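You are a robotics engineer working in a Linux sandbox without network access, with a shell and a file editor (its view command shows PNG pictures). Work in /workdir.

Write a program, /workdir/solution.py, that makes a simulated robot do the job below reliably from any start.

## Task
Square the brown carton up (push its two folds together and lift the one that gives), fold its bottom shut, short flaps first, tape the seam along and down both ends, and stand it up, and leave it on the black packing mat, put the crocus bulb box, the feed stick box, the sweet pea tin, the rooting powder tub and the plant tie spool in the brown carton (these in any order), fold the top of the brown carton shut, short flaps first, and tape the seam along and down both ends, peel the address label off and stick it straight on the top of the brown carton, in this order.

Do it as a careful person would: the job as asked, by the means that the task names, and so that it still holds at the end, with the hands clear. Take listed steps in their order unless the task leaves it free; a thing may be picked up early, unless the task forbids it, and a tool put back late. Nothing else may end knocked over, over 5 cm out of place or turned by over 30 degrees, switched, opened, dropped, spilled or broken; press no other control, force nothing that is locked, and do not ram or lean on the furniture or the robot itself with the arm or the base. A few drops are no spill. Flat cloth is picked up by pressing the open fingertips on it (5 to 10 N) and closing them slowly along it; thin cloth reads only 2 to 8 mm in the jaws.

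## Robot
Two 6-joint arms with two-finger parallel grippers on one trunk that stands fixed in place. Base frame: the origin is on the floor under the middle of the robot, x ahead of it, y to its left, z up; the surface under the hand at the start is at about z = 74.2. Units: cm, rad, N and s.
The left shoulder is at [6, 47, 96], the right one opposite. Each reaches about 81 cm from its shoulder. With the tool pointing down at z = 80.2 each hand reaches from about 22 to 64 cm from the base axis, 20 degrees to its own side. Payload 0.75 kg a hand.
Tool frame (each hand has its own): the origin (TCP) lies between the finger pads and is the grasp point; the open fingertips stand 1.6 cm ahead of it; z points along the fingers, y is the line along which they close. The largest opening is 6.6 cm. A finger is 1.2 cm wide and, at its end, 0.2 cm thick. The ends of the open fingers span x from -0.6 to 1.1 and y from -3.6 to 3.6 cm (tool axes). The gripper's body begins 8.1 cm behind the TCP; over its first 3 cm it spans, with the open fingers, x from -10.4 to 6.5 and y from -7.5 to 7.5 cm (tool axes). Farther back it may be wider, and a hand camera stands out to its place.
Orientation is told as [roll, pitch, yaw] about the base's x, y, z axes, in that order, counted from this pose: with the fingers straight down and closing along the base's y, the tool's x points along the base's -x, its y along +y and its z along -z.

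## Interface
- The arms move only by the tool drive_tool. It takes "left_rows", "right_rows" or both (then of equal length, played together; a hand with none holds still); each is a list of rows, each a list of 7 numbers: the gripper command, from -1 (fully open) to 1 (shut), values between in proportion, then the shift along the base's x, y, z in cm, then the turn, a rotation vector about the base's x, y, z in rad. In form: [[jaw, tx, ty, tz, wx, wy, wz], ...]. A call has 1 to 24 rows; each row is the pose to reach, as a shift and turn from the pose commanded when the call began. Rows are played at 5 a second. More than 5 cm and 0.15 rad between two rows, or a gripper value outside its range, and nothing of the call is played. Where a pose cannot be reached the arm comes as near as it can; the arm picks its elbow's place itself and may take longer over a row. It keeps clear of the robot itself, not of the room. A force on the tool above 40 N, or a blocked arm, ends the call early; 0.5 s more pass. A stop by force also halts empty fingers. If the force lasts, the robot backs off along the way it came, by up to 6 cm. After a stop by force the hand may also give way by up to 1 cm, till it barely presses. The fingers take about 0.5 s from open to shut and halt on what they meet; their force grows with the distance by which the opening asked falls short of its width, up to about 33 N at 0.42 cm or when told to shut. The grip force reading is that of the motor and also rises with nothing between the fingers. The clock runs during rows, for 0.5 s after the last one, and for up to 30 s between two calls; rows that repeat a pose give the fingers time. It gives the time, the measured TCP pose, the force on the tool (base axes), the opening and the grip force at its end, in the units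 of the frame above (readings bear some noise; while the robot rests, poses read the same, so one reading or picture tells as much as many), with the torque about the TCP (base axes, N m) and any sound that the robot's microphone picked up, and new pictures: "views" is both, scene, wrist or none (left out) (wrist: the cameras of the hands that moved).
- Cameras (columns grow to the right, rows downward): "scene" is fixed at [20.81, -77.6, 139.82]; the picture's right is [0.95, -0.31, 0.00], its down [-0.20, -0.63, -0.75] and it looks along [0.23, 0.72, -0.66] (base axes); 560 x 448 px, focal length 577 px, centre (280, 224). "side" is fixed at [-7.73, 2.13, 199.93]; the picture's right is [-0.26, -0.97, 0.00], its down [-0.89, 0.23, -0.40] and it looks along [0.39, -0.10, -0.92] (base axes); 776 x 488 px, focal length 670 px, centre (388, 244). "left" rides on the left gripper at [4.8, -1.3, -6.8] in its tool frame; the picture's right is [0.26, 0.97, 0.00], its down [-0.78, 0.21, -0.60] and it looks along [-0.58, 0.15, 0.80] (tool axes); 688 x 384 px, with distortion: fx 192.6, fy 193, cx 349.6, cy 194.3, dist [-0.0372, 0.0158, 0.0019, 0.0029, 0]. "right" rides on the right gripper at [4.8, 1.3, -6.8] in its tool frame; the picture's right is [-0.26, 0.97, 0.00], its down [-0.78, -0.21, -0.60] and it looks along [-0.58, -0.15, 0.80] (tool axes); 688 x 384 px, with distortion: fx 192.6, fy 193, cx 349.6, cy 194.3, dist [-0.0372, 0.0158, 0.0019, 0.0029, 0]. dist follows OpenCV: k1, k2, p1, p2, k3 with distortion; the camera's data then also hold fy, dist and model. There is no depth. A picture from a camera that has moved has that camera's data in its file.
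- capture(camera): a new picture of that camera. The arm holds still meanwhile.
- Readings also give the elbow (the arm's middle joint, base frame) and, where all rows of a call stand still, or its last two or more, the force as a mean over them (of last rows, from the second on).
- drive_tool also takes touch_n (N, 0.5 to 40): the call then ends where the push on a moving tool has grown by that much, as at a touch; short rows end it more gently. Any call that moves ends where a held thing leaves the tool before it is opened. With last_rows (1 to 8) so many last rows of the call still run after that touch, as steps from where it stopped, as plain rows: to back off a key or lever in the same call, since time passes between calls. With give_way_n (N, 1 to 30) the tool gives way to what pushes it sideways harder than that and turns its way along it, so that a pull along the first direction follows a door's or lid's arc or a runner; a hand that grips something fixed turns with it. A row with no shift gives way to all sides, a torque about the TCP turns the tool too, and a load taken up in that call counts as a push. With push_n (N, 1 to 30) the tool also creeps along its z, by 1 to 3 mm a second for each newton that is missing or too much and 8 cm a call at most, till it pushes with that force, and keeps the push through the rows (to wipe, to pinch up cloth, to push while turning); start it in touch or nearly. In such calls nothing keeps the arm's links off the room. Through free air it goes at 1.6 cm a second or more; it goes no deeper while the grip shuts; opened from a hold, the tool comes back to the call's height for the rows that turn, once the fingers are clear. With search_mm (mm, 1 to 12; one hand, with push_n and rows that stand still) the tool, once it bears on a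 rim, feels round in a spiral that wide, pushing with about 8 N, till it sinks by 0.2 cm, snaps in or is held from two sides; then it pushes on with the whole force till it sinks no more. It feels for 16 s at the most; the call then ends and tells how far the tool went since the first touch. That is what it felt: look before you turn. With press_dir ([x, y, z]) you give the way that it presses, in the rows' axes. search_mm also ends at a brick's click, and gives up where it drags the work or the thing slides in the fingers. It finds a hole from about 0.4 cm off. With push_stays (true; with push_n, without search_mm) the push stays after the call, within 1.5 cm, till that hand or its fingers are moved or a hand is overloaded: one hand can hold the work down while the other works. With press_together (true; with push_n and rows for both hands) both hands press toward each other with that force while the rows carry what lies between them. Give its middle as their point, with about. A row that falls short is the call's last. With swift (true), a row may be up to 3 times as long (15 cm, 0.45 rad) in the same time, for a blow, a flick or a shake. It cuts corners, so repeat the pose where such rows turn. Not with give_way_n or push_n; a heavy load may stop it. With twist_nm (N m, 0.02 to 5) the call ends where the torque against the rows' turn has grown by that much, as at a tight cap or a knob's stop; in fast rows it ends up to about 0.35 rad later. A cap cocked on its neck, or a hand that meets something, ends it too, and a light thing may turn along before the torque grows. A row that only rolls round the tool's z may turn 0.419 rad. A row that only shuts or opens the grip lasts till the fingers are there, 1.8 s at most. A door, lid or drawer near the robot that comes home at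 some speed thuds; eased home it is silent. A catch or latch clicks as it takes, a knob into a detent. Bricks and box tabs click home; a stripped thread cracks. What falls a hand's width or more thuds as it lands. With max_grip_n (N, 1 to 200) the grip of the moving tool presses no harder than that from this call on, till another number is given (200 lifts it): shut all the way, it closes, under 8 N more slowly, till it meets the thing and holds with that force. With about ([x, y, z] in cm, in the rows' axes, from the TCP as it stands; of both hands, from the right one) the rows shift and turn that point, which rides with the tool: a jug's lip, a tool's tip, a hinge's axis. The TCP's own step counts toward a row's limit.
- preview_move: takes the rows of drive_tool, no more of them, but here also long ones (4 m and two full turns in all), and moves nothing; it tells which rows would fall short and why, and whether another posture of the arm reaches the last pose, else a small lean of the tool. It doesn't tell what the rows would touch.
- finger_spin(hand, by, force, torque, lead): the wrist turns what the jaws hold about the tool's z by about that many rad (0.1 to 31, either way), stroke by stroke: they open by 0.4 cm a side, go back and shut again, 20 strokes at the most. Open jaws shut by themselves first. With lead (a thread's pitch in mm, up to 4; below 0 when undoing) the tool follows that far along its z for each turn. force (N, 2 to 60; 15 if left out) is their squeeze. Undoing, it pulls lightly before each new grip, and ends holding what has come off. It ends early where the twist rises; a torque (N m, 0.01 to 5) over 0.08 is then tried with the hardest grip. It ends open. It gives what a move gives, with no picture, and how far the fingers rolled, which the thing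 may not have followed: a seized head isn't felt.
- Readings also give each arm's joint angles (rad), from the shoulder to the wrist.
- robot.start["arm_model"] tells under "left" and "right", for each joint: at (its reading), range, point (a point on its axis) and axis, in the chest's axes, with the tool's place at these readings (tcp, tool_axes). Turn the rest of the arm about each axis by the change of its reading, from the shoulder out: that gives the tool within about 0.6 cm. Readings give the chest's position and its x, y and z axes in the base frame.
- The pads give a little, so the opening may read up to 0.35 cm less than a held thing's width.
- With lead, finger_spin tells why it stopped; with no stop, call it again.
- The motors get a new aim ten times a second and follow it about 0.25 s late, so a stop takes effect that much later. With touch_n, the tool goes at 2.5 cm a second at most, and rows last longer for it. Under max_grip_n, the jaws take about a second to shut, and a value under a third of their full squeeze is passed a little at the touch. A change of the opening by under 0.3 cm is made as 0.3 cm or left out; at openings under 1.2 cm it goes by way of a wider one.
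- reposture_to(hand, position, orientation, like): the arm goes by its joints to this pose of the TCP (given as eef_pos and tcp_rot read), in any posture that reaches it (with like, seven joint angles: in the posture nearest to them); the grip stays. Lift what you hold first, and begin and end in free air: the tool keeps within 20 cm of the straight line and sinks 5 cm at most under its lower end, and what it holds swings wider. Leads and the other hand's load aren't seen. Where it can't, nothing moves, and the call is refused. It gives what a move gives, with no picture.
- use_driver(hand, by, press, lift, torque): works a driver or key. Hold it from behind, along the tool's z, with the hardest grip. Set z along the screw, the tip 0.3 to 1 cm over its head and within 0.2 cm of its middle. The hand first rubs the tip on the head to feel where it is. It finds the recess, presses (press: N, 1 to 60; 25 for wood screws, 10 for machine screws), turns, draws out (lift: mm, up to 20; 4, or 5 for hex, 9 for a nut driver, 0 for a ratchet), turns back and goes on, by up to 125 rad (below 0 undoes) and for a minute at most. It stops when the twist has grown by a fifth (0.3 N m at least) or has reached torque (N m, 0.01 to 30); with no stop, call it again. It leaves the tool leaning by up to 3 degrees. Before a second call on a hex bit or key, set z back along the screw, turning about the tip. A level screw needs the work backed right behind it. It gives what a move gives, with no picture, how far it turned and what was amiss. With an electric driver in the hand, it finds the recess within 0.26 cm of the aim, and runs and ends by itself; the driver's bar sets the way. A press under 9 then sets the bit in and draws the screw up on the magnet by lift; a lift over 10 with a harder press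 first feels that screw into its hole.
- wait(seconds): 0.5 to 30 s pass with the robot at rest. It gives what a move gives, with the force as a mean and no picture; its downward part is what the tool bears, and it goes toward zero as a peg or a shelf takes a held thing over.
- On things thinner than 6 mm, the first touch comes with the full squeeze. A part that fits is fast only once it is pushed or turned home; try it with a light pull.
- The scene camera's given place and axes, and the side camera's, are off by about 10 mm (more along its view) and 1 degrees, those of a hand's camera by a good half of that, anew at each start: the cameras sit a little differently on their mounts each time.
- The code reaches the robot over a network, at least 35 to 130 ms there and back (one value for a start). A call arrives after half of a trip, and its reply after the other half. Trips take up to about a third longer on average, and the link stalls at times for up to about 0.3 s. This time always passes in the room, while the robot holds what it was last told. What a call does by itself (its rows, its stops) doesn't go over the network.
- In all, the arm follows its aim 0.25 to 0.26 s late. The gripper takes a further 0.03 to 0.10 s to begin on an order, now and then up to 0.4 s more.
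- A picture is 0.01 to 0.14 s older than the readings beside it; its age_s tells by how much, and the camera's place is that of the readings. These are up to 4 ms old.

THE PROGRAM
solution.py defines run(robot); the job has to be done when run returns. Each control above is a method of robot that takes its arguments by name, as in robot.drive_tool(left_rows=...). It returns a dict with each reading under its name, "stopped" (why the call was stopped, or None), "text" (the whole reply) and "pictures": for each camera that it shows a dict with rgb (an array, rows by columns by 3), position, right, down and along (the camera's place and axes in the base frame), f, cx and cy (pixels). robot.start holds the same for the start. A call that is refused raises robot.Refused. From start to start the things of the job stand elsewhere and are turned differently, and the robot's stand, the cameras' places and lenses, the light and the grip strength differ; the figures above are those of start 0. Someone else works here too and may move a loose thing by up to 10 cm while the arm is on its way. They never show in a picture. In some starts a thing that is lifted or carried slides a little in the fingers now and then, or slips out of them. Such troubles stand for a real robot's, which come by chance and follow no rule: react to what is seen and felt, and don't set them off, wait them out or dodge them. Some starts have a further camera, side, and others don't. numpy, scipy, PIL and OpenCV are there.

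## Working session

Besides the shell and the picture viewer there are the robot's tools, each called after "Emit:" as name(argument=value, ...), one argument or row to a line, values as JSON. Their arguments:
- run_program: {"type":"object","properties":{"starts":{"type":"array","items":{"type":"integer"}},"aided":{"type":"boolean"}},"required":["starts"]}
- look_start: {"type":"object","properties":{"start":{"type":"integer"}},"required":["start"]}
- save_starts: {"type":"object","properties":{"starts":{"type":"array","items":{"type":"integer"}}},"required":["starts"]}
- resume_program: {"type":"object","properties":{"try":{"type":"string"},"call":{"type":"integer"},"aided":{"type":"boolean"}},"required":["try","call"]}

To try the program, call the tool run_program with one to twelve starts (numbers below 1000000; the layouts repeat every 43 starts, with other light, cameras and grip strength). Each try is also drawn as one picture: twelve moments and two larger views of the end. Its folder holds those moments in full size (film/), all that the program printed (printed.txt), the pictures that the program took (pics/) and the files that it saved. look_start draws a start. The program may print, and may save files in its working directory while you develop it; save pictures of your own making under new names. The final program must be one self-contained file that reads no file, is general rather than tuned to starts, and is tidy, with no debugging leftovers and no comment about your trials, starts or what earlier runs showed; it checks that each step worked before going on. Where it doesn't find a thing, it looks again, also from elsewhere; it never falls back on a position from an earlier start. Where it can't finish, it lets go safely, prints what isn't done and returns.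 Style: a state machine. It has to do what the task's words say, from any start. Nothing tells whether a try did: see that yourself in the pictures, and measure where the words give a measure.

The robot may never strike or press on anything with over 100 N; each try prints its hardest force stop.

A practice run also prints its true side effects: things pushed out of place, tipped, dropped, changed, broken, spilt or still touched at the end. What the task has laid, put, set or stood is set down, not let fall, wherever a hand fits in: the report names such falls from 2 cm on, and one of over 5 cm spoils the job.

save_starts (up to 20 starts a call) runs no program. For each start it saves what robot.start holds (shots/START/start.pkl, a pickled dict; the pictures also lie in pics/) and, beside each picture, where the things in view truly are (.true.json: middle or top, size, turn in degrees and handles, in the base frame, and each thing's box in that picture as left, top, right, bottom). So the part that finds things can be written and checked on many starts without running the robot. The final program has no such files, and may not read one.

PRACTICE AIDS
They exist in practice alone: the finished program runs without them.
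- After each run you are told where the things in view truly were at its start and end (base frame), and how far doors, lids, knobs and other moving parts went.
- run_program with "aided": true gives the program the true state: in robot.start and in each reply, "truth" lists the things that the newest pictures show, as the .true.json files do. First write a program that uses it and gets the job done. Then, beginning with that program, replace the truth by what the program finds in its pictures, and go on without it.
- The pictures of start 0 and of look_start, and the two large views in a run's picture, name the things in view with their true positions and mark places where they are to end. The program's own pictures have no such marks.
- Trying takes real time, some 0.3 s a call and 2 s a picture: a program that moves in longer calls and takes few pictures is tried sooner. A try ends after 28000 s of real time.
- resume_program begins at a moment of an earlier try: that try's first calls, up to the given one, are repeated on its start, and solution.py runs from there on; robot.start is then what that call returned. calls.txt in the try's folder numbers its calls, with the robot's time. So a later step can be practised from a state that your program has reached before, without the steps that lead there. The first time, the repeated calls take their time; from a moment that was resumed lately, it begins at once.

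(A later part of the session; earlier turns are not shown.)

```bash
cd /workdir && sed -n 470,940p src/70_job.py
```

```text
        start, end = carton.pose[:3], vec(*self.spot[:2], CLOSING_YAW + 180)

        def on_wall(share, up):
            x, y, yaw = start + (end - start) * share
            return vec(x, y, carton.rim + up) - 11.2 * azimuth(yaw), leaning(-azimuth(yaw + 90), 12, azimuth(yaw + 90))

        robot.travel({self.left: survey_goal(self.left, *SURVEY[-1]), right: Goal(*on_wall(0, 10), 5)})
        robot.move(right, on_wall(0, -0.3))
        robot.settle(right)
        robot.set_opening(right, 0, rows=2)
        dbg('wall')
        check(0.1 < right.width < 0.8, 'the end wall is not in the hand')
        robot.move(right, *[on_wall(share, -0.2) for share in np.linspace(0, 1, 13)], step=2, touching=True)
        robot.set_opening(right, 4.3)
        robot.shift(right, 11 * Z)
        carton.pose = vec(*end[:2], CLOSING_YAW, *carton.pose[[3, 5, 4, 7, 6]])
        self.note(carton)
        self.locate(carton)
        return 'pack'

    # ------------------------------------------------------------------------ the goods

    def grips(self, arm, thing, place, need, pitches=PITCHES, rolls=(0,), skip=()):
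        """The ways (turn, pitch, roll) for a hand to come down astride a thing there with room to spare, handiest first."""
        ahead = heading(place[:2] - arm.true.shoulder[:2])
        turns = sorted(range(0, 360, 180 if thing.period else 30), key=lambda turn: abs(wrap(place[2] + turn - ahead)))
        for roll, pitch, turn in product(rolls if thing.period else (0,), pitches, turns):
            tip, tool = astride(thing, place, turn, pitch, roll)[:2]
            if all(self.robot.clearance(arm, Goal(tip + up * Z, tool), (thing.name, *skip)) > need for up in (0.6, HOVER)):
                yield turn, pitch, roll

    def plan(self, arm, thing, places):
        """A grip on the thing, and the first of the places where it can be set down with that grip; or None."""
        for need in (0.9, 0.4, 0):
            tried = set()
            for grip in self.grips(arm, thing, thing.place, need, rolls=ROLLS):
                for place in () if grip[1] in tried else places:
                    for release in self.grips(arm, thing, place, need, grip[1:2]):
                        return grip, place, release
                tried.add(grip[1])

    def hover_over(self, arm, thing, grip):
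        """Bring the hand over a thing, with its camera looking at a slant, and see that the thing is still there."""
        robot, before = self.robot, thing.pose
        tip, tool = astride(thing, thing.place, *grip)[:2]
        goals = [Goal(tip + HOVER * Z + share * max(0, 3 + 0.15 * grip[1]) * np.cross(tool[:, 1], -Z), tool) for share in (1, 0.5, 0)]
        robot.travel({arm: next((goal for goal in goals if robot.clearance(arm, goal) > 0.8), goals[-1])})
        views = self.eyes.look(arm.side)
        if not (thing.track(views) or thing.track(views + self.eyes.look(*(name for name in self.eyes.mounts if name != arm.side)))):
            self.look_for(thing)
            raise Failed('the %s is not where it was' % thing.name)
        self.note(thing)
        check(norm((thing.pose - before) * [1, 1, 0.1]) < 2.5, 'the %s has moved' % thing.name)

    def pick_up(self, arm, thing, grip):
        """Look at the thing from just above, take it and lift it."""
        robot = self.robot
        self.hover_over(arm, thing, grip)
        tip, tool = astride(thing, thing.place, *grip)[:2]
        robot.move(arm, (tip + 4 * Z, tool), (tip + 3 * Z,))
        robot.settle(arm)
        robot.move(arm, (tip,), step=1)
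        robot.settle(arm, within=0.35, times=1)
        good_dbg('astride %s' % (grip,), arm, thing)
        check(arm.at[2] - tip[2] < 1, 'a finger has landed on the %s' % thing.name)
        if grip[2]:
            robot.move(arm, (tip - 0.03 * abs(grip[2]) * Z,), touching=True)
        robot.set_opening(arm, 0, rows=2)
        self.in_hand = arm, thing, (tip, tool)
        self.check_grip()
        del robot.room[thing.name]
        ends = np.outer([-1, 0, 1], np.cross(tool[:, 1], Z)) * (thing.size[0] - thing.size[1]) / 2
        arm.carried = np.c_[(thing.centre + ends - tip) @ tool + TIP, np.full(3, thing.size[1] / 2 + 0.2)]
        robot.move(arm, (tip + HOVER * Z,), step=2)
        good_dbg('lifted', arm, thing)

    def check_grip(self):
        arm, thing, _ = self.in_hand
        check(-0.8 < arm.width - thing.size[1] < 0.6, 'the %s is not in the hand' % thing.name)

    def set_down(self, tip, tool, up=HOVER, width=None):
        """Carry the thing in the hand to above its place, lower it, let go and draw back."""
        robot, (arm, thing, _) = self.robot, self.in_hand
        robot.travel({arm: Goal(tip + up * Z, tool, 0)}, speed=0.8)
        if width is None:
            self.check_grip()
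        robot.move(arm, (tip + 2.5 * Z,), step=2.5)
        robot.settle(arm)
        robot.move(arm, (tip + 0.1 * Z,), step=0.8, touching=True)
        good_dbg('set', arm, thing)
        if width is None:
            self.check_grip()
            check(arm.at[2] - tip[2] < 2, 'the %s does not go down to its place' % thing.name)
        robot.set_opening(arm, min(FULL_WIDTH, arm.width + 1.2), rows=2)
        self.in_hand = None
        arm.empty_hand()
        robot.move(arm, (tip + 3 * Z - 1.5 * tool[:, 1] * tool[2, 1],), step=1.5, touching=True)
        robot.move(arm, (tip + up * Z,), opening=FULL_WIDTH)
        good_dbg('left', arm, thing)

    def bring(self, arm, thing, places):
        """Move a thing to the first of the places that will do. False if the arm has no way to."""
        plan = self.plan(arm, thing, places)
        if plan:
            grip, place, release = plan
            self.park(self.robot.other(arm))
            self.pick_up(arm, thing, grip)
            self.set_down(*astride(thing, place, *release)[:2])
            thing.pose, thing.base = place[:3], place[3]
            self.note(thing)
        return bool(plan)

    def look_for(self, thing):
        """Look all over the bench for one of the goods."""
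        robot, views = self.robot, []
        for pose in (SURVEY[k] for k in (7, 4, 0, 5, 3, 1)):
            goals = {arm: survey_goal(arm, *pose) for arm in robot.arms}
            robot.travel({arm: goal for arm, goal in goals.items() if robot.clearance(arm, goal) > 2})
            views += self.eyes.look(*(SIGN if views else self.eyes.mounts))
            for thing.base in sorted({thing.base, TABLE_Z}, reverse=True) if len(views) > 5 else ():
                if self.see(thing, views):
                    return
        raise Failed('the %s is not to be seen' % thing.name)

    def keep_out(self):
        """Where no goods may stand: round the carton's spot, and where goods pass from hand to hand."""
        return [Solid(at_height(self.spot, TABLE_Z), (33, 33, 20), round=True),
                Solid(self.stage, (13, 13, 20), round=True)]

    def is_in_the_way(self, thing):
        robot, zones = self.robot, self.keep_out()[:1 if thing is self.goods[0] else 2]
        if any(thing.solid().distance(at_height(zone.centre, thing.centre[2])) < zone.half[0] for zone in zones):
            return True
        others = [name for name in robot.room if name != thing.name]
        if self.carton.flat and max(robot.clearance(self.left, self.at_fold(self.left, self.carton.pose, 0, 0.9, lean), others)
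                                    for lean in (2, 14)) < -0.2:
            return True
        robot.room['open carton'] = Carton(UPRIGHT_RIM, (*self.spot[:2], CLOSING_YAW, 0, 0, 0, SPLAYED, SPLAYED)).solid()
        hemmed_in = not any(self.grips(self.left, thing, thing.place, 0.3, rolls=ROLLS[:3], skip=[other.name for other in self.goods]))
        del robot.room['open carton']
        return hemmed_in

    def free_places(self, thing, shunned):
        """Places to the left of the mat that are clear of everything and far from the shunned things, the nearest first."""
        x, y = self.mat.pose[:2]
        solids = Solids(self.keep_out() + [other.solid() for other in self.goods if other is not thing]
                        + [Solid(other.centre, (2 * NEAR - 10, 2 * NEAR - 10, 20), round=True) for other in shunned])
        places = [vec(px, py, heading(vec(px, py) - self.left.true.shoulder[:2]), TABLE_Z)
                  for px in np.arange(x - 9, x + 19, 3) for py in np.arange(max(y + 31, 12), 50, 3)]
        places = [place for place in places if solids.distance(at_height(place, TABLE_Z + 1)) > thing.size[0] / 2 + 3.5]
        return sorted(places, key=lambda place: norm(place[:2] - thing.pose[:2]))

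    def move_aside(self, thing, shunned=()):
        """Bring a thing to a free place; the right hand passes it on by way of the flat carton."""
        x, y = self.carton.pose[:2]
        return (self.bring(self.left, thing, self.free_places(thing, shunned))
                or self.carton.flat and thing.base == TABLE_Z
                and self.bring(self.right, thing, [vec(x - 3, min(y + 12, 0), yaw, MAT_Z + 1.1) for yaw in (90, 60)]))

    def clear_round(self, thing):
        """Move aside one of the goods that hem a thing in."""
        gaps = {other: norm(other.centre - thing.centre) for other in self.goods if other is not thing}
        check(any(self.move_aside(other, [thing]) for other in sorted(gaps, key=gaps.get) if gaps[other] < NEAR),
              'no hand gets at the %s' % thing.name)

    def make_room(self):
        """Move aside the goods that will be in the way, or that no hand will get at once the carton stands."""
        in_the_way = sorted(filter(self.is_in_the_way, self.goods), key=lambda thing: (-thing.base, -thing.pose[1]))
        if not in_the_way:
            return 'square_up' if self.carton.flat else 'pack'
        if not any(map(self.move_aside, in_the_way)):
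            self.clear_round(in_the_way[0])
        return 'make_room'

    def pack(self):
        """Put the next of the goods into the carton: the left hand brings it near, the right one puts it in."""
        robot, right, carton, thing = self.robot, self.right, self.carton, self.goods[0]
        pitches = (-15, -10, -20, -5, -25)
        grip = next(self.grips(right, thing, thing.place, 0.3, pitches), None)
        if grip is None:
            places = [vec(*(self.stage[:2] + way), yaw, TABLE_Z) for way in product((0, 2), (0, 2, -2, 4)) for yaw in (65, 50, 80)]
            places = [place for place in places if any(self.grips(right, thing, place, 0.9, pitches))]
            if not self.bring(self.left, thing, places):
                self.clear_round(thing)
            return 'pack'
        self.straighten()
        self.park(self.left)
        self.pick_up(right, thing, grip)
        across, up, roll = SLOTS[thing.name]
        slot = vec(*carton.at(0, across)[:2], carton.pose[2], FLOOR_Z + up)
        self.set_down(*astride(thing, slot, 0, grip[1], roll)[:2], up=20 - up)
        self.goods.pop(0)
        return 'pack' if self.goods else 'fold_short_flaps'

    # ------------------------------------------------------------------------ taping

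    def rolling_up(self):
        """Stops for the roller's lower end while the gun, which is too heavy to lift flat, rolls upright on it."""
        lying, upright = frame(-Z, self.gun.axes[:, 0]), gun_tool(CLOSING_YAW, 10)
        shares = np.linspace(self.handle_roll() / 87, 1, 16)
        tools = [between((ZERO, lying), (ZERO, upright), share)[1] for share in shares]
        aside = np.clip(35 + self.gun.pose[1] - self.carton.pose[1], 0, 6) * np.clip(4 * (shares - shares[0]), 0, 1)
        return [(at_height(self.gun.pose, TABLE_Z + 0.1 + 1.2 * norm(tool[:2, 2])) - way * Y, tool)
                for tool, way in zip(tools, aside)]

    def handle_roll(self):
        """By how much the hand must roll at the gun's handle for the forearm to stay within its range."""
        def spare(roll):
            return min(0.05, margin(self.right.true.inverse(*self.at_handle(roll=roll), bend=-1)))
        return max((10.5, 12, 14, 16, 18), key=spare)

    def at_handle(self, up=0.0, ahead=0.0, roll=None):
        axes, roll = self.gun.axes, (roll or self.handle_roll()) + 0.3 * up
        return at_height(self.gun.pose, 76 + up) + axes @ vec(ahead - 18.6, 3.36, 0), axes @ about(X, roll) @ frame(-Z, X)

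    def bend_right_wrist(self, bend):
        """Swing the wrist over to its other bend, at a place with free air all round."""
        tools = {1: DOWN, -1: about(X, 20) @ frame(-Z, X)}
        for place in (vec(36, -48, 95), vec(34, -54, 98), vec(38, -52, 101)):
            if self.right.bend != bend:
                self.robot.travel({self.right: Goal(place, tools[-bend], self.right.opening, ZERO)})
                with suppress(Failed):
                    self.robot.reposture(self.right, place, tools[bend], bend)
        check(self.right.bend == bend, 'the right wrist does not swing over')

    def hover_over_gun(self):
        for up in (17, 21, 15, 19):
            before = self.gun.pose
            self.robot.travel({self.right: Goal(*self.at_handle(up, 4), FULL_WIDTH, ZERO)})
            views = self.eyes.look('right')
            seen = self.gun.track(views) or self.see(self.gun, views + self.eyes.look('scene'))
            self.note(self.gun)
            if seen and norm((self.gun.pose - before) * [1, 1, 0.2]) < 3:
                return
        raise Failed('the tape gun is not to be seen')

    def take_gun(self):
        robot, right = self.robot, self.right
        self.bend_right_wrist(-1)
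        self.hover_over_gun()
        robot.move(right, self.at_handle(6), opening=4.3)
        robot.move(right, self.at_handle(), step=1.2)
        robot.settle(right)
        robot.set_opening(right, 0, rows=2)
        dbg('gun')
        self.in_hand = right, self.gun, None
        check(1.6 < right.width < 3.3, 'the tape gun is not in the hand')
        del robot.room[self.gun.name]
        right.point, right.load = ROLLER + 2.9 * Z, (0.002, GUN_MIDDLE)
        robot.move(right, *self.rolling_up(), touching=True)
        right.load, right.carried = (0.005, GUN_MIDDLE), GUN_BALLS
        robot.shift(right, 4.7 * Z)
        dbg('up')
        check(abs(right.width - 2.1) < 0.3, 'the tape gun sits askew in the hand')

    def put_gun_back(self):
        robot, right = self.robot, self.right
        stops = self.rolling_up()[::-1]
        robot.travel({right: Goal(stops[0][0] + 6.7 * Z, stops[0][1], 0, ROLLER + 2.9 * Z)})
        robot.move(right, (stops[0][0] + 1.2 * Z,), step=1.5)
        right.load = (0.002, GUN_MIDDLE)
        robot.move(right, *stops, touching=True)
        right.empty_hand()
        right.point = ZERO
        robot.move(right, self.at_handle(), step=1, touching=True)
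        robot.set_opening(right, 4.3, rows=2)
        self.in_hand = None
        self.note(self.gun)
        robot.move(right, self.at_handle(7))
        self.bend_right_wrist(1)

    def on_seam(self, s, up, tilt, down=0.0, across=0.9):
        """A stop for the roller's axle, at a place along the seam and above the carton's rim."""
        return self.carton.at(s, across, up), gun_tool(self.carton.pose[2], tilt), -down * Z

    def tape_end(self, end, heights, tilt):
        """Dab the tape onto an end wall till it is heard to come off the roll; a steady push twists the gun in the fingers."""
        robot, carton, depth, rips = self.robot, self.carton, 11.5, 0
        for enough in (2, 2, 1):
            for up in heights:
                robot.sounds, across = '', 0.7 - end * (0.5 + 0.5 * (11.5 - depth))
                robot.move(self.right, *[self.on_seam(end * s, up, tilt, 0, across) for s in (14.6, 14.6, depth)],
                           step=9, touching=True)
                rips += 'rip' in robot.sounds
                depth = max(9.3, depth - (0.17 if rips else 0.33))
                gun_dbg(carton)
            if rips >= enough:
                carton.pose[:2] += carton.e[:2] * ((self.right.at - carton.at(12.5 * end)) @ carton.e)
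                return
        raise Failed('the tape does not stick to an end wall')

    def tape_seam(self):
        """Lay the tape up one end wall, along the seam and down the other wall, and tear it off over the blade."""
        robot, left, right, carton = self.robot, self.left, self.right, self.carton

        def roll(*stops):
            robot.move(right, *[self.on_seam(*stop) for stop in stops], step=1, touching=True)
            gun_dbg(carton)

        def steepest(s, tilts):
            return max(tilts, key=lambda tilt: min(1.0, robot.clearance(right, Goal(*self.on_seam(s, -4.2, tilt)[:2], 0, ROLLER), ['carton'])))

        def reaches(side, lean):
            return min(robot.clearance(left, Goal(hold + way, leaning(side, lean, -Z), 0), ['carton']) for way in (ZERO, 10 * (side + Z))) > 0

        hold, holds = carton.at(1, 4, 0.55), [(azimuth(carton.pose[2] + turn), lean) for lean in (58, 50) for turn in (125, 135, 115, 145)]
        side, lean = max(holds, key=lambda way: reaches(*way))
        first, last = steepest(15, range(-30, -5, 5)), steepest(-15, range(67, 57, -3))
        dbg('tilt %d %d hold %d %d' % (first, last, heading(side) - carton.pose[2], lean))
        robot.travel({right: Goal(*self.on_seam(15, -4, first)[:2], 0, ROLLER)})
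        robot.settle(right)
        self.tape_end(1, (-4, -3.4, -2.8, -2, -0.8, 0.6), first)
        robot.sounds = ''
        roll((14.1, 0.8, first), (14.1, 3.5, -15), (9.5, 3.5, -10), (9.4, 1.8, -10, 8), (3, 1.8, -5, 8))
        check(norm(right.at - right.wanted) < 1.5, 'the roller does not get round the corner')
        robot.move(left, (None, None, ZERO), (left.wanted + 3 * Z - carton.e,))
        robot.travel({left: Goal(hold + 10 * (side + Z), leaning(side, lean, -Z), 0)})
        roll((-3.5, 1.8, 10, 8), (-9, 1.7, 25, 8))
        robot.move(left, (hold + 1.5 * Z,))
        robot.move(left, (hold, None, -16 * Z), touching=True)
        roll((-12.3, 1.4, 30, 6), (-13.6, 1, 36, 5), (-14.4, 0.2, 50), (-14.8, -0.5, last))
        check(robot.sounds.count('rip') > 3, 'the tape does not stick along the seam')
        self.tape_end(-1, (-0.6, -1.3, -2, -2.7, -3.5), last)
        robot.move(right, self.on_seam(-19, -4, 45), self.on_seam(-22, 5, 23), step=1)
        check('snap' in robot.sounds, 'the tape is not cut')

    # ------------------------------------------------------------------------ the label

    def slide_over(self):
        """Slide the carton to the left of the mat, out of the way to the label."""
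        self.locate(self.carton)
        self.slide_carton(vec(*self.mat.pose[:2], 0) + vec(-1, 11, 15))
        return 'put_label_on'

    def put_label_on(self):
        """Peel the label off by its free end, lay it along the seam, pin it with the left hand and let go."""
        robot, left, right, carton, label = self.robot, self.left, self.right, self.carton, self.label
        self.locate(label, [right])
        self.bend_right_wrist(-1)
        ahead = label.axes[:, 0]
        pinch = at_height(label.centre - 3.6 * ahead, label.base + label.size[2] - 0.15)
        tool = max((label_tool(label.pose[2], dip) for dip in (22, 28, 34)),
                   key=lambda tool: min(0.8, robot.clearance(right, Goal(pinch - 2 * ahead, tool, 3), ['feeder', 'label'])))
        robot.travel({right: Goal(pinch - 5 * ahead + Z, tool, 3), left: self.on_label(3, 8, 8, 0)})
        robot.move(right, (pinch - 2.5 * ahead,), step=1.5)
        robot.settle(right)
        robot.move(right, (pinch,), step=0.7, touching=True)
        robot.set_opening(right, 0, rows=2)
        good_dbg('pinched', right, label, 'right')
        robot.move(right, *[(pinch - back * ahead + up * Z,) for back, up in ((6, 6), (10, 9), (10, 14))], step=0.8)
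        good_dbg('peeled', right, label, 'right', 'scene')
        right.carried = LABEL_BALLS
        robot.travel({right: Goal(carton.at(-1.5, 0, 12), label_tool(carton.pose[2]), 0)}, speed=0.5)
        robot.move(right, (carton.at(-1.5, 0, 8.4),), step=1.5)
        robot.settle(right)
        good_dbg('over', right, label, 'right', 'left')
        check(not label.track(self.eyes.look('scene')), 'the label is still on its feeder')
        robot.rows_per_call = 8
        robot.move(right, *[(carton.at(s, 0, up),) for s, up in ((-1.5, 5.4), (-2.6, 3.4), (-3.4, 1.6))], step=0.7)
        good_dbg('laid', right, label, 'left')
        robot.move(left, self.on_label(3, 0, 2.5)[:2])
        robot.move(left, (carton.at(3, 0, 0.5),), (None, None, -8 * Z), step=1, touching=True)
        robot.set_opening(right, 1.3, rows=2)
        right.empty_hand()
        robot.move(right, (carton.at(-8.4, 0, 1.6),), step=0.6, touching=True)
        robot.move(right, (carton.at(-12, 0, 8),), (carton.at(-14, -5, 14),))
        good_dbg('out', right, label, 'left')
        label.pose, label.base = carton.pose[:3].copy(), carton.rim + 0.4 - label.size[2]
        return 'press_label'

    def on_label(self, s, n, up, opening=3.2):
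        carton = self.carton
        return Goal(carton.at(s, n, up), leaning(carton.n, 42, -carton.n), opening)

    def press_label(self):
        """Dab the label down all over with the left fingertips."""
        robot, left, carton, label = self.robot, self.left, self.carton, self.label
        robot.move(left, (None, None, ZERO), (left.wanted + 2 * Z,))
        robot.move(left, self.on_label(3, 0, 3)[:2], opening=3.2)
        before = label.centre
        for along, across in product((3.2, -3.2), (0, 2.7, -2.7)):
            place = at_height(before, carton.rim + 0.5) + label.axes @ vec(along, across, 0)
            robot.move(left, (place + 2 * Z,), (place,), (None, None, -8 * Z), step=1.5, touching=True)
            robot.move(left, (None, None, ZERO), (place + 2.5 * Z,), step=1.5)
            good_dbg('dab', left, label)
        self.locate(label, [left])
        check(norm(label.centre - before) < 1.3, 'the label is not pressed down all over')
        check(abs(wrap(label.pose[2] - carton.pose[2], 180)) < 8, 'the label is not straight')
        return 'done'

    # ------------------------------------------------------------------------ troubles

    def draw_back(self, arm):
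        """Bring a hand out of touch, the way it came and up."""
        if not self.in_hand or self.in_hand[0] is not arm:
            self.robot.set_opening(arm, max(arm.width, 4))
        for way in (2 * Z - arm.tool[:, 2], Z, -arm.tool[:, 2]):
            try:
                return self.robot.shift(arm, unit(way) * np.clip(97 - arm.wanted[2], 0.1, 12), step=1.5)
            except Failed:
                continue

    def free_hands(self):
        """Draw the hands back, and put what one of them holds back where it was."""
        for arm in self.right, self.left:
            self.draw_back(arm)
        if self.in_hand:
            arm, thing, taken = self.in_hand
            if thing is self.gun and arm.width > 1:
                self.put_gun_back()
            elif arm.width > 1:
                self.set_down(*taken, width=arm.width)
            self.in_hand = None
            arm.empty_hand()
            self.note(thing)
        if self.label.base == TABLE_Z:
            self.bend_right_wrist(1)
            self.park(self.left, self.right)
            for arm in self.robot.arms:
                self.robot.reposture(arm, arm.p + Z, arm.tool, 1)

    def step(self, state):
        """Run a state and give the next one. After a trouble, free the hands and try again."""
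        for self.attempt in range(TRIES):
            try:
                return getattr(self, state)()
            except Failed as trouble:
                print('%s: %s' % (state, trouble))
            for _ in range(2):
                with suppress(Failed):
                    self.free_hands()
                    break
        raise Failed('it did not work in %d tries' % TRIES)


def run(robot):
    job, state = Job(robot), 'survey'
    try:
        while state != 'done':
            state = job.step(state)
    except (Failed, robot.Refused) as trouble:
        print('Not done: %s and all after it (%s).' % (state.replace('_', ' '), trouble))
```

```bash
cd /workdir && cat src/20_arms.py src/30_routes.py
```

```text
# ---------------------------------------------------------------------------- arm control

STIFFNESS = vec(86, 265, 227, 70, 75, 15)                   # of the joints, N m / rad
FRICTION = {'left': vec(.0051, .0098, .0083, .0025, .0022, .006),       # by which they trail, rad
            'right': vec(.0062, .0062, .0098, .0025, .0022, .003)}
SAG = {'left': vec(.007, .002, .009, .001), 'right': vec(.0005, -.0005, .006, .0027)}
SOFTNESS = vec(1, 1, 1, 3.3, 3, 3)
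ROW_SHIFT, ROW_TURN = 4.9, 0.147

Goal = namedtuple('Goal', 'place tool opening point', defaults=(FULL_WIDTH, TIP))


class Arm:
    """One arm: where it truly is, where it should be, and the command that brings it there.

    The arm is built a little differently from what the robot is told, sags, and trails by friction.
    All poses here are true ones; only `aim`, the pose last commanded, is in the robot's own terms.
    """

    def __init__(self, side, reply):
        self.side = side
        self.told, self.true = Linkage(side), Linkage(side)
        self.bias = np.zeros(6)         # what is left of the trailing, learned in free air
        self.drift = np.zeros(6)        # the way each joint last went, -1 to 1
        self.point = TIP                # of the tool: places and forces are told for it
        self.empty_hand()
        self.read(reply)
        self.opening = self.width
        self.restart()

    def empty_hand(self):
        self.load, self.carried = (0.0, ZERO), np.zeros((0, 4))

    def read(self, reply):
        def reading(name):
            return np.array(reply[self.side + '_' + name], float)
        tool = Rotation.from_euler('xyz', reading('tcp_rot')).as_matrix() @ DOWN
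        coarse = np.delete(reading('joint angles'), 2)
        fine = self.told.inverse(reading('eef_pos'), tool, coarse)
        self.q = fine if fine is not None and norm(fine - coarse) < 0.05 else coarse
        self.p, self.tool = self.true.forward(self.q)
        self.width, self.grip = float(reading('gripper_width')), float(reading('gripper_force'))
        self.push = norm(reading('contact_force'))

    def restart(self, aim=None):
        """Go on from where the arm stands, under a command that may be only roughly known."""
        self.aim, self.unsure = aim or self.told.forward(self.q), aim is None
        self.goal, self.goal_q, self.force = (self.p, self.tool), self.q.copy(), ZERO
        self.drift = np.zeros(6)

    def correct(self, change):
        """Take in a change of the joints' offsets and of the shoulder's place and axes."""
        true = self.true
        true.offset, true.shoulder = true.offset + change[:6], true.shoulder + change[6:9]
        true.axes = rotation(change[9:]) @ true.axes
        (self.p, self.tool), self.goal = true.forward(self.q), true.forward(self.goal_q)

    def learn(self):
        """Put down to the model whatever the arm, resting in free air, is off its goal."""
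        error = self.q - self.goal_q
        if self.unsure:
            self.aim = self.told.forward(self.told.inverse(*self.aim, self.q) + error)
        else:
            self.bias = self.bias + error
        self.goal_q, self.unsure = self.q.copy(), False

    @property
    def bend(self):
        return np.sign(self.goal_q[4])

    @property
    def at(self):
        return self.p + self.tool @ self.point

    @property
    def wanted(self):
        return self.goal[0] + self.goal[1] @ self.point

    def posture(self, p, tool, bend=None):
        q = self.true.posture(p, tool, bend or self.bend, spare=0.012)
        if q is None:
            raise Unreachable('the %s arm cannot reach %s' % (self.side, p.round()))
        return q

    def sag(self, q):
        p, tool, axes, places = self.true.chain(q)
        masses = np.array([places[2], places[3], places[3] + 10 * tool[:, 2],
                           places[3] + 10 * tool[:, 0], p + tool @ self.load[1]])
        levers = (np.cross(masses[:, None] - places, -Z) * axes).sum(2) / 30
        levers[0, 2:] = levers[1, 3:] = 0
        return SOFTNESS * (np.r_[SAG[self.side], self.load[0]] @ levers)

    def line(self, *stops, step=3.0, opening=None):
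        """Rows (opening, TCP, axes, force) that lead the tool's point straight through the stops.

        A stop is (place, axes, force); what is None or left out stays as it was.
        """
        opening = self.opening if opening is None else opening
        old, point, rows = (self.wanted, self.goal[1], self.force), self.point, []
        for stop in stops:
            new = [was if now is None else now for was, now in zip(old, (*stop, None, None))]
            turn = norm(rotvec_of(new[1] @ old[1].T))
            count = int(max((norm(new[0] - old[0]) + turn * norm(point)) / step, turn / 0.1,
                            norm(new[2] - old[2]) / 4) - 1e-6) + 1
            for share in np.arange(1, count + 1) / count:
                place, tool = between(old, new, share)
                rows.append((opening, place - tool @ point, tool, old[2] + (new[2] - old[2]) * share))
            old = new
        return rows

    def commands(self, rows):
        """For each row the pose to command, and the arm's state after it."""
        q, drift, bias, result = self.goal_q, self.drift, self.bias, []
        for opening, p, tool, force in rows:
            last, q = q, self.true.inverse(p, tool, q)
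            if margin(q) < 0:
                raise Unreachable('the %s arm cannot reach %s' % (self.side, p.round()))
            drift = np.clip(drift + (q - last) / 0.0015, -1, 1)
            bias = bias * np.exp(-norm(q - last) / 1.2)
            press = self.true.jacobian(q, self.point)[:3].T @ force / 100 / STIFFNESS
            aim = self.told.forward(q - bias - self.sag(q) + FRICTION[self.side] * drift + press)
            result.append(dict(aim=aim, opening=opening, goal=(p, tool), goal_q=q, drift=drift, bias=bias,
                               force=force))
        return result


class Robot:
    """The two arms, moved in true coordinates."""

    def __init__(self, link):
        self.link = link
        self.left, self.right = self.arms = [Arm(side, link.start) for side in SIGN]
        self.room = {}                  # obstacles by name
        self.rows_per_call = 24
        self.sounds = ''

    def other(self, arm):
        return self.left if arm is self.right else self.right

    def call(self, control, **arguments):
        try:
            reply = getattr(self.link, control)(**arguments)
        except self.link.Refused as refusal:
            reply = self.link.wait(seconds=0.5)
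            for arm in self.arms:
                arm.read(reply)
                arm.restart()
            raise Failed('a call was refused (%s)' % refusal)
        if 'left_eef_pos' in reply:
            for arm in self.arms:
                arm.read(reply)
        self.sounds += str(reply.get('heard') or '')
        return reply

    def play(self, paths, free=()):
        """Play rows on one or both arms. `free` names those that end in free air."""
        length = max(map(len, paths.values()))
        plans = [arm.commands(rows + rows[-1:] * (length - len(rows))) for arm, rows in paths.items()]
        steps, last = [], [arm.aim for arm in paths]
        for states in zip(*plans):
            count = 1 + int(max(max(norm(state['aim'][0] - was[0]) / ROW_SHIFT,
                                    norm(rotvec_of(state['aim'][1] @ was[1].T)) / ROW_TURN)
                                for state, was in zip(states, last)))
            steps += [[dict(state, aim=between(was, state['aim'], k / count)) for state, was in zip(states, last)]
                      for k in range(1, count + 1)]
            last = [state['aim'] for state in states]
        for first in range(0, len(steps), self.rows_per_call):
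            batch = dict(zip(paths, zip(*steps[first:first + self.rows_per_call])))
            reply = self.call('drive_tool', **{arm.side + '_rows': [
                [self.jaw(state['opening']), *(state['aim'][0] - arm.aim[0]).tolist(),
                 *rotvec_of(state['aim'][1] @ arm.aim[1].T).tolist()] for state in states]
                for arm, states in batch.items()})
            for arm, states in batch.items():
                vars(arm).update(states[-1])
            if reply['stopped'] or any('out of reach' in key for key in reply):
                for arm in paths:
                    arm.restart()
                raise Failed('an arm was stopped (%s)' % (reply['stopped'] or 'out of reach'))
        for arm in free:
            arm.learn()

    @staticmethod
    def jaw(opening):
        return float(np.clip(1 - 2 * opening / FULL_WIDTH, -1, 1))

    def move(self, arm, *stops, touching=False, **options):
        """Lead one hand through the stops; see Arm.line."""
        self.play({arm: arm.line(*stops, **options)}, free=() if touching else [arm])

    def move_both(self, stops, touching=False, **options):
        """Lead both hands through their stops, which the function `stops` gives for an arm."""
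        self.play({arm: arm.line(*stops(arm), **options) for arm in self.arms}, free=() if touching else self.arms)

    def shift(self, arm, way, **options):
        self.move(arm, (arm.wanted + way, None, ZERO), **options)

    def settle(self, *arms, within=0.12, times=2):
        """Correct what the arms, in free air, are still off their goals."""
        for _ in range(times):
            off = [arm for arm in arms if norm(arm.at - arm.wanted) > within]
            if off:
                self.play({arm: [(arm.opening, *arm.goal, arm.force)] for arm in off}, free=off)

    def feel(self, arms, way, reach):
        """Lead the hands on in small steps till each, having begun to move, is held back."""
        going = set()
        for _ in range(int(reach / 0.2)):
            before = {arm: arm.at for arm in arms}
            self.play({arm: arm.line((arm.wanted + 0.2 * way,)) for arm in arms})
            progress = {arm: (arm.at - before[arm]) @ way for arm in arms}
            arms = [arm for arm in arms
                    if progress[arm] > 0.07 or (arm.wanted - arm.at) @ way < (0.2 if arm in going else 0.6)]
            going.update(arm for arm in arms if progress[arm] > 0.12)
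            if not arms:
                return
        raise Failed('a hand feels nothing where it should')

    def rise(self, arm, height):
        """Raise a hand by so much in ever smaller steps, so that no joint has to turn back, and let it rest there."""
        level = arm.at[2] + height
        for _ in range(8):
            if level - arm.at[2] > 0.06:
                self.move(arm, (arm.wanted + 0.7 * (level - arm.at[2]) * Z,), touching=True)
        arm.learn()
        arm.goal = arm.p, arm.tool

    def set_opening(self, arm, opening, rows=1):
        arm.opening = opening
        if self.call('drive_tool', **{arm.side + '_rows': [[self.jaw(opening), 0, 0, 0, 0, 0, 0]] * rows})['stopped']:
            arm.restart()

    def wait(self, seconds):
        self.call('wait', seconds=seconds)

    def reposture(self, arm, p, tool, bend):
        """Swing the arm by its joints to a pose, with the wrist bent the given way."""
        q = arm.posture(p, tool, bend)
        aim = arm.told.forward(q - arm.sag(q))
        self.call('reposture_to', hand=arm.side, position=aim[0].tolist(), like=np.insert(q, 2, 0).tolist(),
                  orientation=Rotation.from_matrix(aim[1] @ DOWN).as_euler('xyz').tolist())
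        arm.restart(aim)
        arm.bias = arm.q - q

    def planner(self, arm, opening, other_q=None, skip=()):
        other = self.other(arm)
        other_q = other.goal_q if other_q is None else other_q
        return Planner(arm.true, np.vstack([hand_balls(opening), arm.carried]),
                       [solid for name, solid in self.room.items() if name not in skip],
                       arm_balls(other.true, other_q, np.vstack([hand_balls(other.width), other.carried])))

    def clearance(self, arm, goal, skip=()):
        """How far the arm would be from all obstacles at a goal; far below zero if that is out of reach."""
        q = arm.true.posture(goal.place - goal.tool @ goal.point, goal.tool, arm.bend)
        return -99.0 if q is None else self.planner(arm, goal.opening, skip=skip).clearance([q])[0, :-1].min()

    def travel(self, goals, speed=1.0):
        """Bring hands to {arm: Goal} round all obstacles, together where that is safe."""
        paths, balls = {}, []
        ends = {arm: arm.posture(place - tool @ point, tool) for arm, (place, tool, _, point) in goals.items()}
        for arm in sorted(goals, key=lambda arm: -min(5, self.planner(arm, FULL_WIDTH).clearance([ends[arm]])[0, -1])):
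            opening, arm.point = goals[arm][2:]
            planner = self.planner(arm, max(arm.width, opening), ends[self.other(arm)] if paths else None)
            way = timed(arm.true, planner.route(arm.goal_q, ends[arm]), speed)
            paths[arm] = [(opening, *arm.true.forward(q), ZERO) for q in way]
            balls.append([arm_balls(arm.true, q, planner.hand) for q in way])
        together = False
        if len(balls) == 2:
            gaps = [ball_gap(*(b[min(k, len(b) - 1)] for b in balls)) for k in range(max(map(len, balls)))]
            together = min(gaps) > min(6, gaps[0] - 0.2, gaps[-1] - 0.2)
        for part in [paths] if together else [{arm: rows} for arm, rows in paths.items()]:
            self.play(part, free=part)


# ---------------------------------------------------------------------------- routes

BODY_BALLS = np.array([[x, y, -9.8, 1.8] for x in (-2, 2) for y in (-5.9, -3, 0, 3, 5.9)]
                      + [[-5.3, 0, -11.5, 2.6], [-8, 1, -11, 2.6], [-8, -1, -11, 2.6], [4.6, 0, -8.6, 2.1],
                         [0, 0, -13, 3.2], [0, 0, -16.5, 3.2], [0, 0, -20, 3.6]])
CUBE = np.array([[x, y, z] for x in (-.5, .5) for y in (-.5, .5) for z in (-.5, .5)])
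FINGER_BALLS = np.array([[0, .2, 1, .7], [-.1, .55, -.8, 1.1], [-.3, 1, -3.2, 1.7], [-.5, 1.4, -6.2, 2.2]])


class Solid:
    """A box or cylinder to keep clear of."""

    def __init__(self, centre, size, axes=np.eye(3), round=False):
        self.centre, self.half, self.axes, self.round = vec(*centre), vec(*size) / 2, axes, round

    def corners(self, spare=0.0):
        return self.centre + (2 * CUBE * (self.half + spare)) @ self.axes.T

    def distance(self, points):
        p = np.abs((points - self.centre) @ self.axes)
        d = p - self.half
        if self.round:
            d = np.stack([np.hypot(p[..., 0], p[..., 1]) - self.half[0], d[..., 2]], -1)
        return np.linalg.norm(np.maximum(d, 0), axis=-1) + np.minimum(d.max(-1), 0)


class Solids(list):
    def distance(self, points):
        return np.min([solid.distance(points) for solid in self], 0)


def hand_balls(opening):
    """Balls (x, y, z, radius) that cover the hand, in tool axes."""
    finger = FINGER_BALLS + [0, opening / 2, 0, 0]
    return np.vstack([finger, finger * [1, -1, 1, 1], BODY_BALLS])


def arm_balls(linkage, q, hand):
    """Balls that cover the hand and the arm at joint angles q."""
    p, tool, _, (shoulder, _, elbow, wrist, _, _) = linkage.chain(q)
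    shares = np.linspace(0, 1, 7)[1:, None]
    links = np.vstack([wrist + (elbow - wrist) * shares, elbow + (shoulder - elbow) * shares[:4]])
    return np.vstack([np.c_[p + hand[:, :3] @ tool.T, hand[:, 3]], np.c_[links, np.full(len(links), 3.6)]])


def ball_gap(a, b):
    """The least distance between the balls a, or each set of them, and the balls b."""
    return (np.linalg.norm(a[..., None, :3] - b[:, :3], axis=-1) - a[..., 3:] - b[:, 3]).min((-2, -1))


class Planner:
    """Finds a way for one arm between solids and past the other arm."""

    def __init__(self, linkage, hand, solids, other_arm):
        self.linkage, self.hand, self.solids, self.other_arm = linkage, hand, solids, other_arm
        self.ends, self.gap, self.slope = [], 0.0, 0.0

    def clearance(self, way):
        """For each posture, its distance from each solid and, last, from the other arm."""
        balls = np.array([arm_balls(self.linkage, q, self.hand) for q in way])
        gaps = [(solid.distance(balls[..., :3]) - balls[..., 3]).min(1) for solid in self.solids]
        return np.array(gaps + [ball_gap(balls, self.other_arm) - 1.0]).T

    def is_clear(self, way):
        """A way must keep the gap, but may close in on something as it nears an end that lies close to it."""
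        if way is None:
            return False
        places = np.array([self.linkage.forward(q)[0] for q in way])
        needs = [gaps + self.slope * np.linalg.norm(places - place, axis=1)[:, None] for place, gaps in self.ends]
        return (self.clearance(way) > np.minimum(self.gap, np.min(needs, 0))).all()

    def straight(self, start, end):
        a, b, way = self.linkage.forward(start), self.linkage.forward(end), [start]
        count = int(max(norm(b[0] - a[0]) / 2, norm(rotvec_of(b[1] @ a[1].T)) / 0.08)) + 1
        for share in np.arange(1, count + 1) / count:
            q = self.linkage.inverse(*between(a, b, share), way[-1])
            if margin(q) < 0.04 or q[4] * np.sign(start[4]) < 0.2 or np.abs(q - way[-1]).max() > 0.25:
                return None
            way.append(q)
        return np.array(way) if np.abs(way[-1] - end).max() < 0.01 else None

    def leg(self, start, end):
        """A clear way that is straight for the hand or else for the joints, or None."""
        way = self.straight(start, end)
        if self.is_clear(way):
            return way
        way = np.linspace(start, end, int(np.abs((end - start) * [1, 1, 1, .5, .6, .4]).max() / 0.05) + 2)
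        return way if self.is_clear(way) else None

    def route(self, start, end):
        """Postures from start to end, with ample room if there is such a way."""
        self.ends = [(self.linkage.forward(q)[0], self.clearance([q])[0] - 0.15) for q in (start, end)]
        check(self.ends[1][1][-1] > -1.5, 'the other arm is in the way')
        for self.gap, self.slope, attempts in ((4, 0.3, 60), (2.5, 0.15, 120), (1.5, 0, 800)):
            way = self.arch(start, end)
            way = self.search(start, end, attempts) if way is None else way
            if way is not None:
                return way
        raise Unreachable('an arm finds no way')

    def arch(self, start, end):
        """The lowest clear way that goes up, across and down, or None."""
        def lift(q, height):
            p, tool = self.linkage.forward(q)
            top = self.linkage.posture(p + height * Z, tool, np.sign(q[4])) if height else q
            return None if top is None else self.leg(q, top) if height else q[None]

        ups, downs = ([(height, lift(q, height)) for height in (0, 5, 10, 16)] for q in (start, end))
        for (_, up), (_, down) in sorted(product(ups, downs), key=lambda pair: pair[0][0] + pair[1][0]):
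            across = None if up is None or down is None else self.leg(up[-1], down[-1])
            if across is not None:
                return np.vstack([up[:-1], across, down[-2::-1]])

    def search(self, start, end, attempts):
        """A clear way found by growing two trees toward each other, or None."""
        rng, trees, found = np.random.default_rng(0), [[start[None]], [end[None]]], []
        for attempt in range(attempts):
            tree, other = trees[attempt % 2], trees[1 - attempt % 2]
            stem = tree[rng.integers(len(tree))]
            share = rng.uniform(0, 0.6) * (rng.random() < 0.7)
            p, tool = self.linkage.forward(stem[-1] + share * (other[0][0] - stem[-1]))
            q = self.linkage.posture(p + (rng.normal(size=3) + 0.8 * Z) * rng.uniform(2, 9),
                                     rotation(rng.normal(size=3) * 0.15) @ tool, np.sign(start[4]))
            twig = self.leg(stem[-1], q) if q is not None and self.is_clear([q]) else None
            if twig is None:
                continue
            tree.append(np.vstack([stem, twig[1:]]))
            for far in (other[0], min(other, key=lambda branch: norm(branch[-1] - q))):
                bridge = self.leg(q, far[-1])
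                if bridge is not None:
                    way = np.vstack([tree[-1], bridge[1:], far[-2::-1]])
                    found.append(way[::-1] if attempt % 2 else way)
                    break
            if len(found) >= 4:
                break
        if not found:
            return None
        way = min(found, key=len)
        for _ in range(12):
            i, j = sorted(rng.integers(len(way), size=2))
            cut = self.leg(way[i], way[j]) if j > i + 3 else None
            if cut is not None and len(cut) <= j - i:
                way = np.vstack([way[:i], cut, way[j + 1:]])
        return way


def timed(linkage, way, speed):
    """Space the postures of a way one row apart, with a gentle start and end."""
    poses = [linkage.forward(q) for q in way]
    times = np.r_[0, np.cumsum([max(norm(b[0] - a[0]) / 4.0, norm(rotvec_of(b[1] @ a[1].T)) / 0.125,
                                    np.abs(change).max() / 0.16) / speed
                                for a, b, change in zip(poses, poses[1:], np.diff(way, axis=0))])]
    pace = np.r_[0.5, np.ones(int(times[-1])), 0.6, 0.25]
    return [vec(*(np.interp(t, times, way[:, joint]) for joint in range(6)))
            for t in np.cumsum(pace) / pace.sum() * times[-1]]
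```

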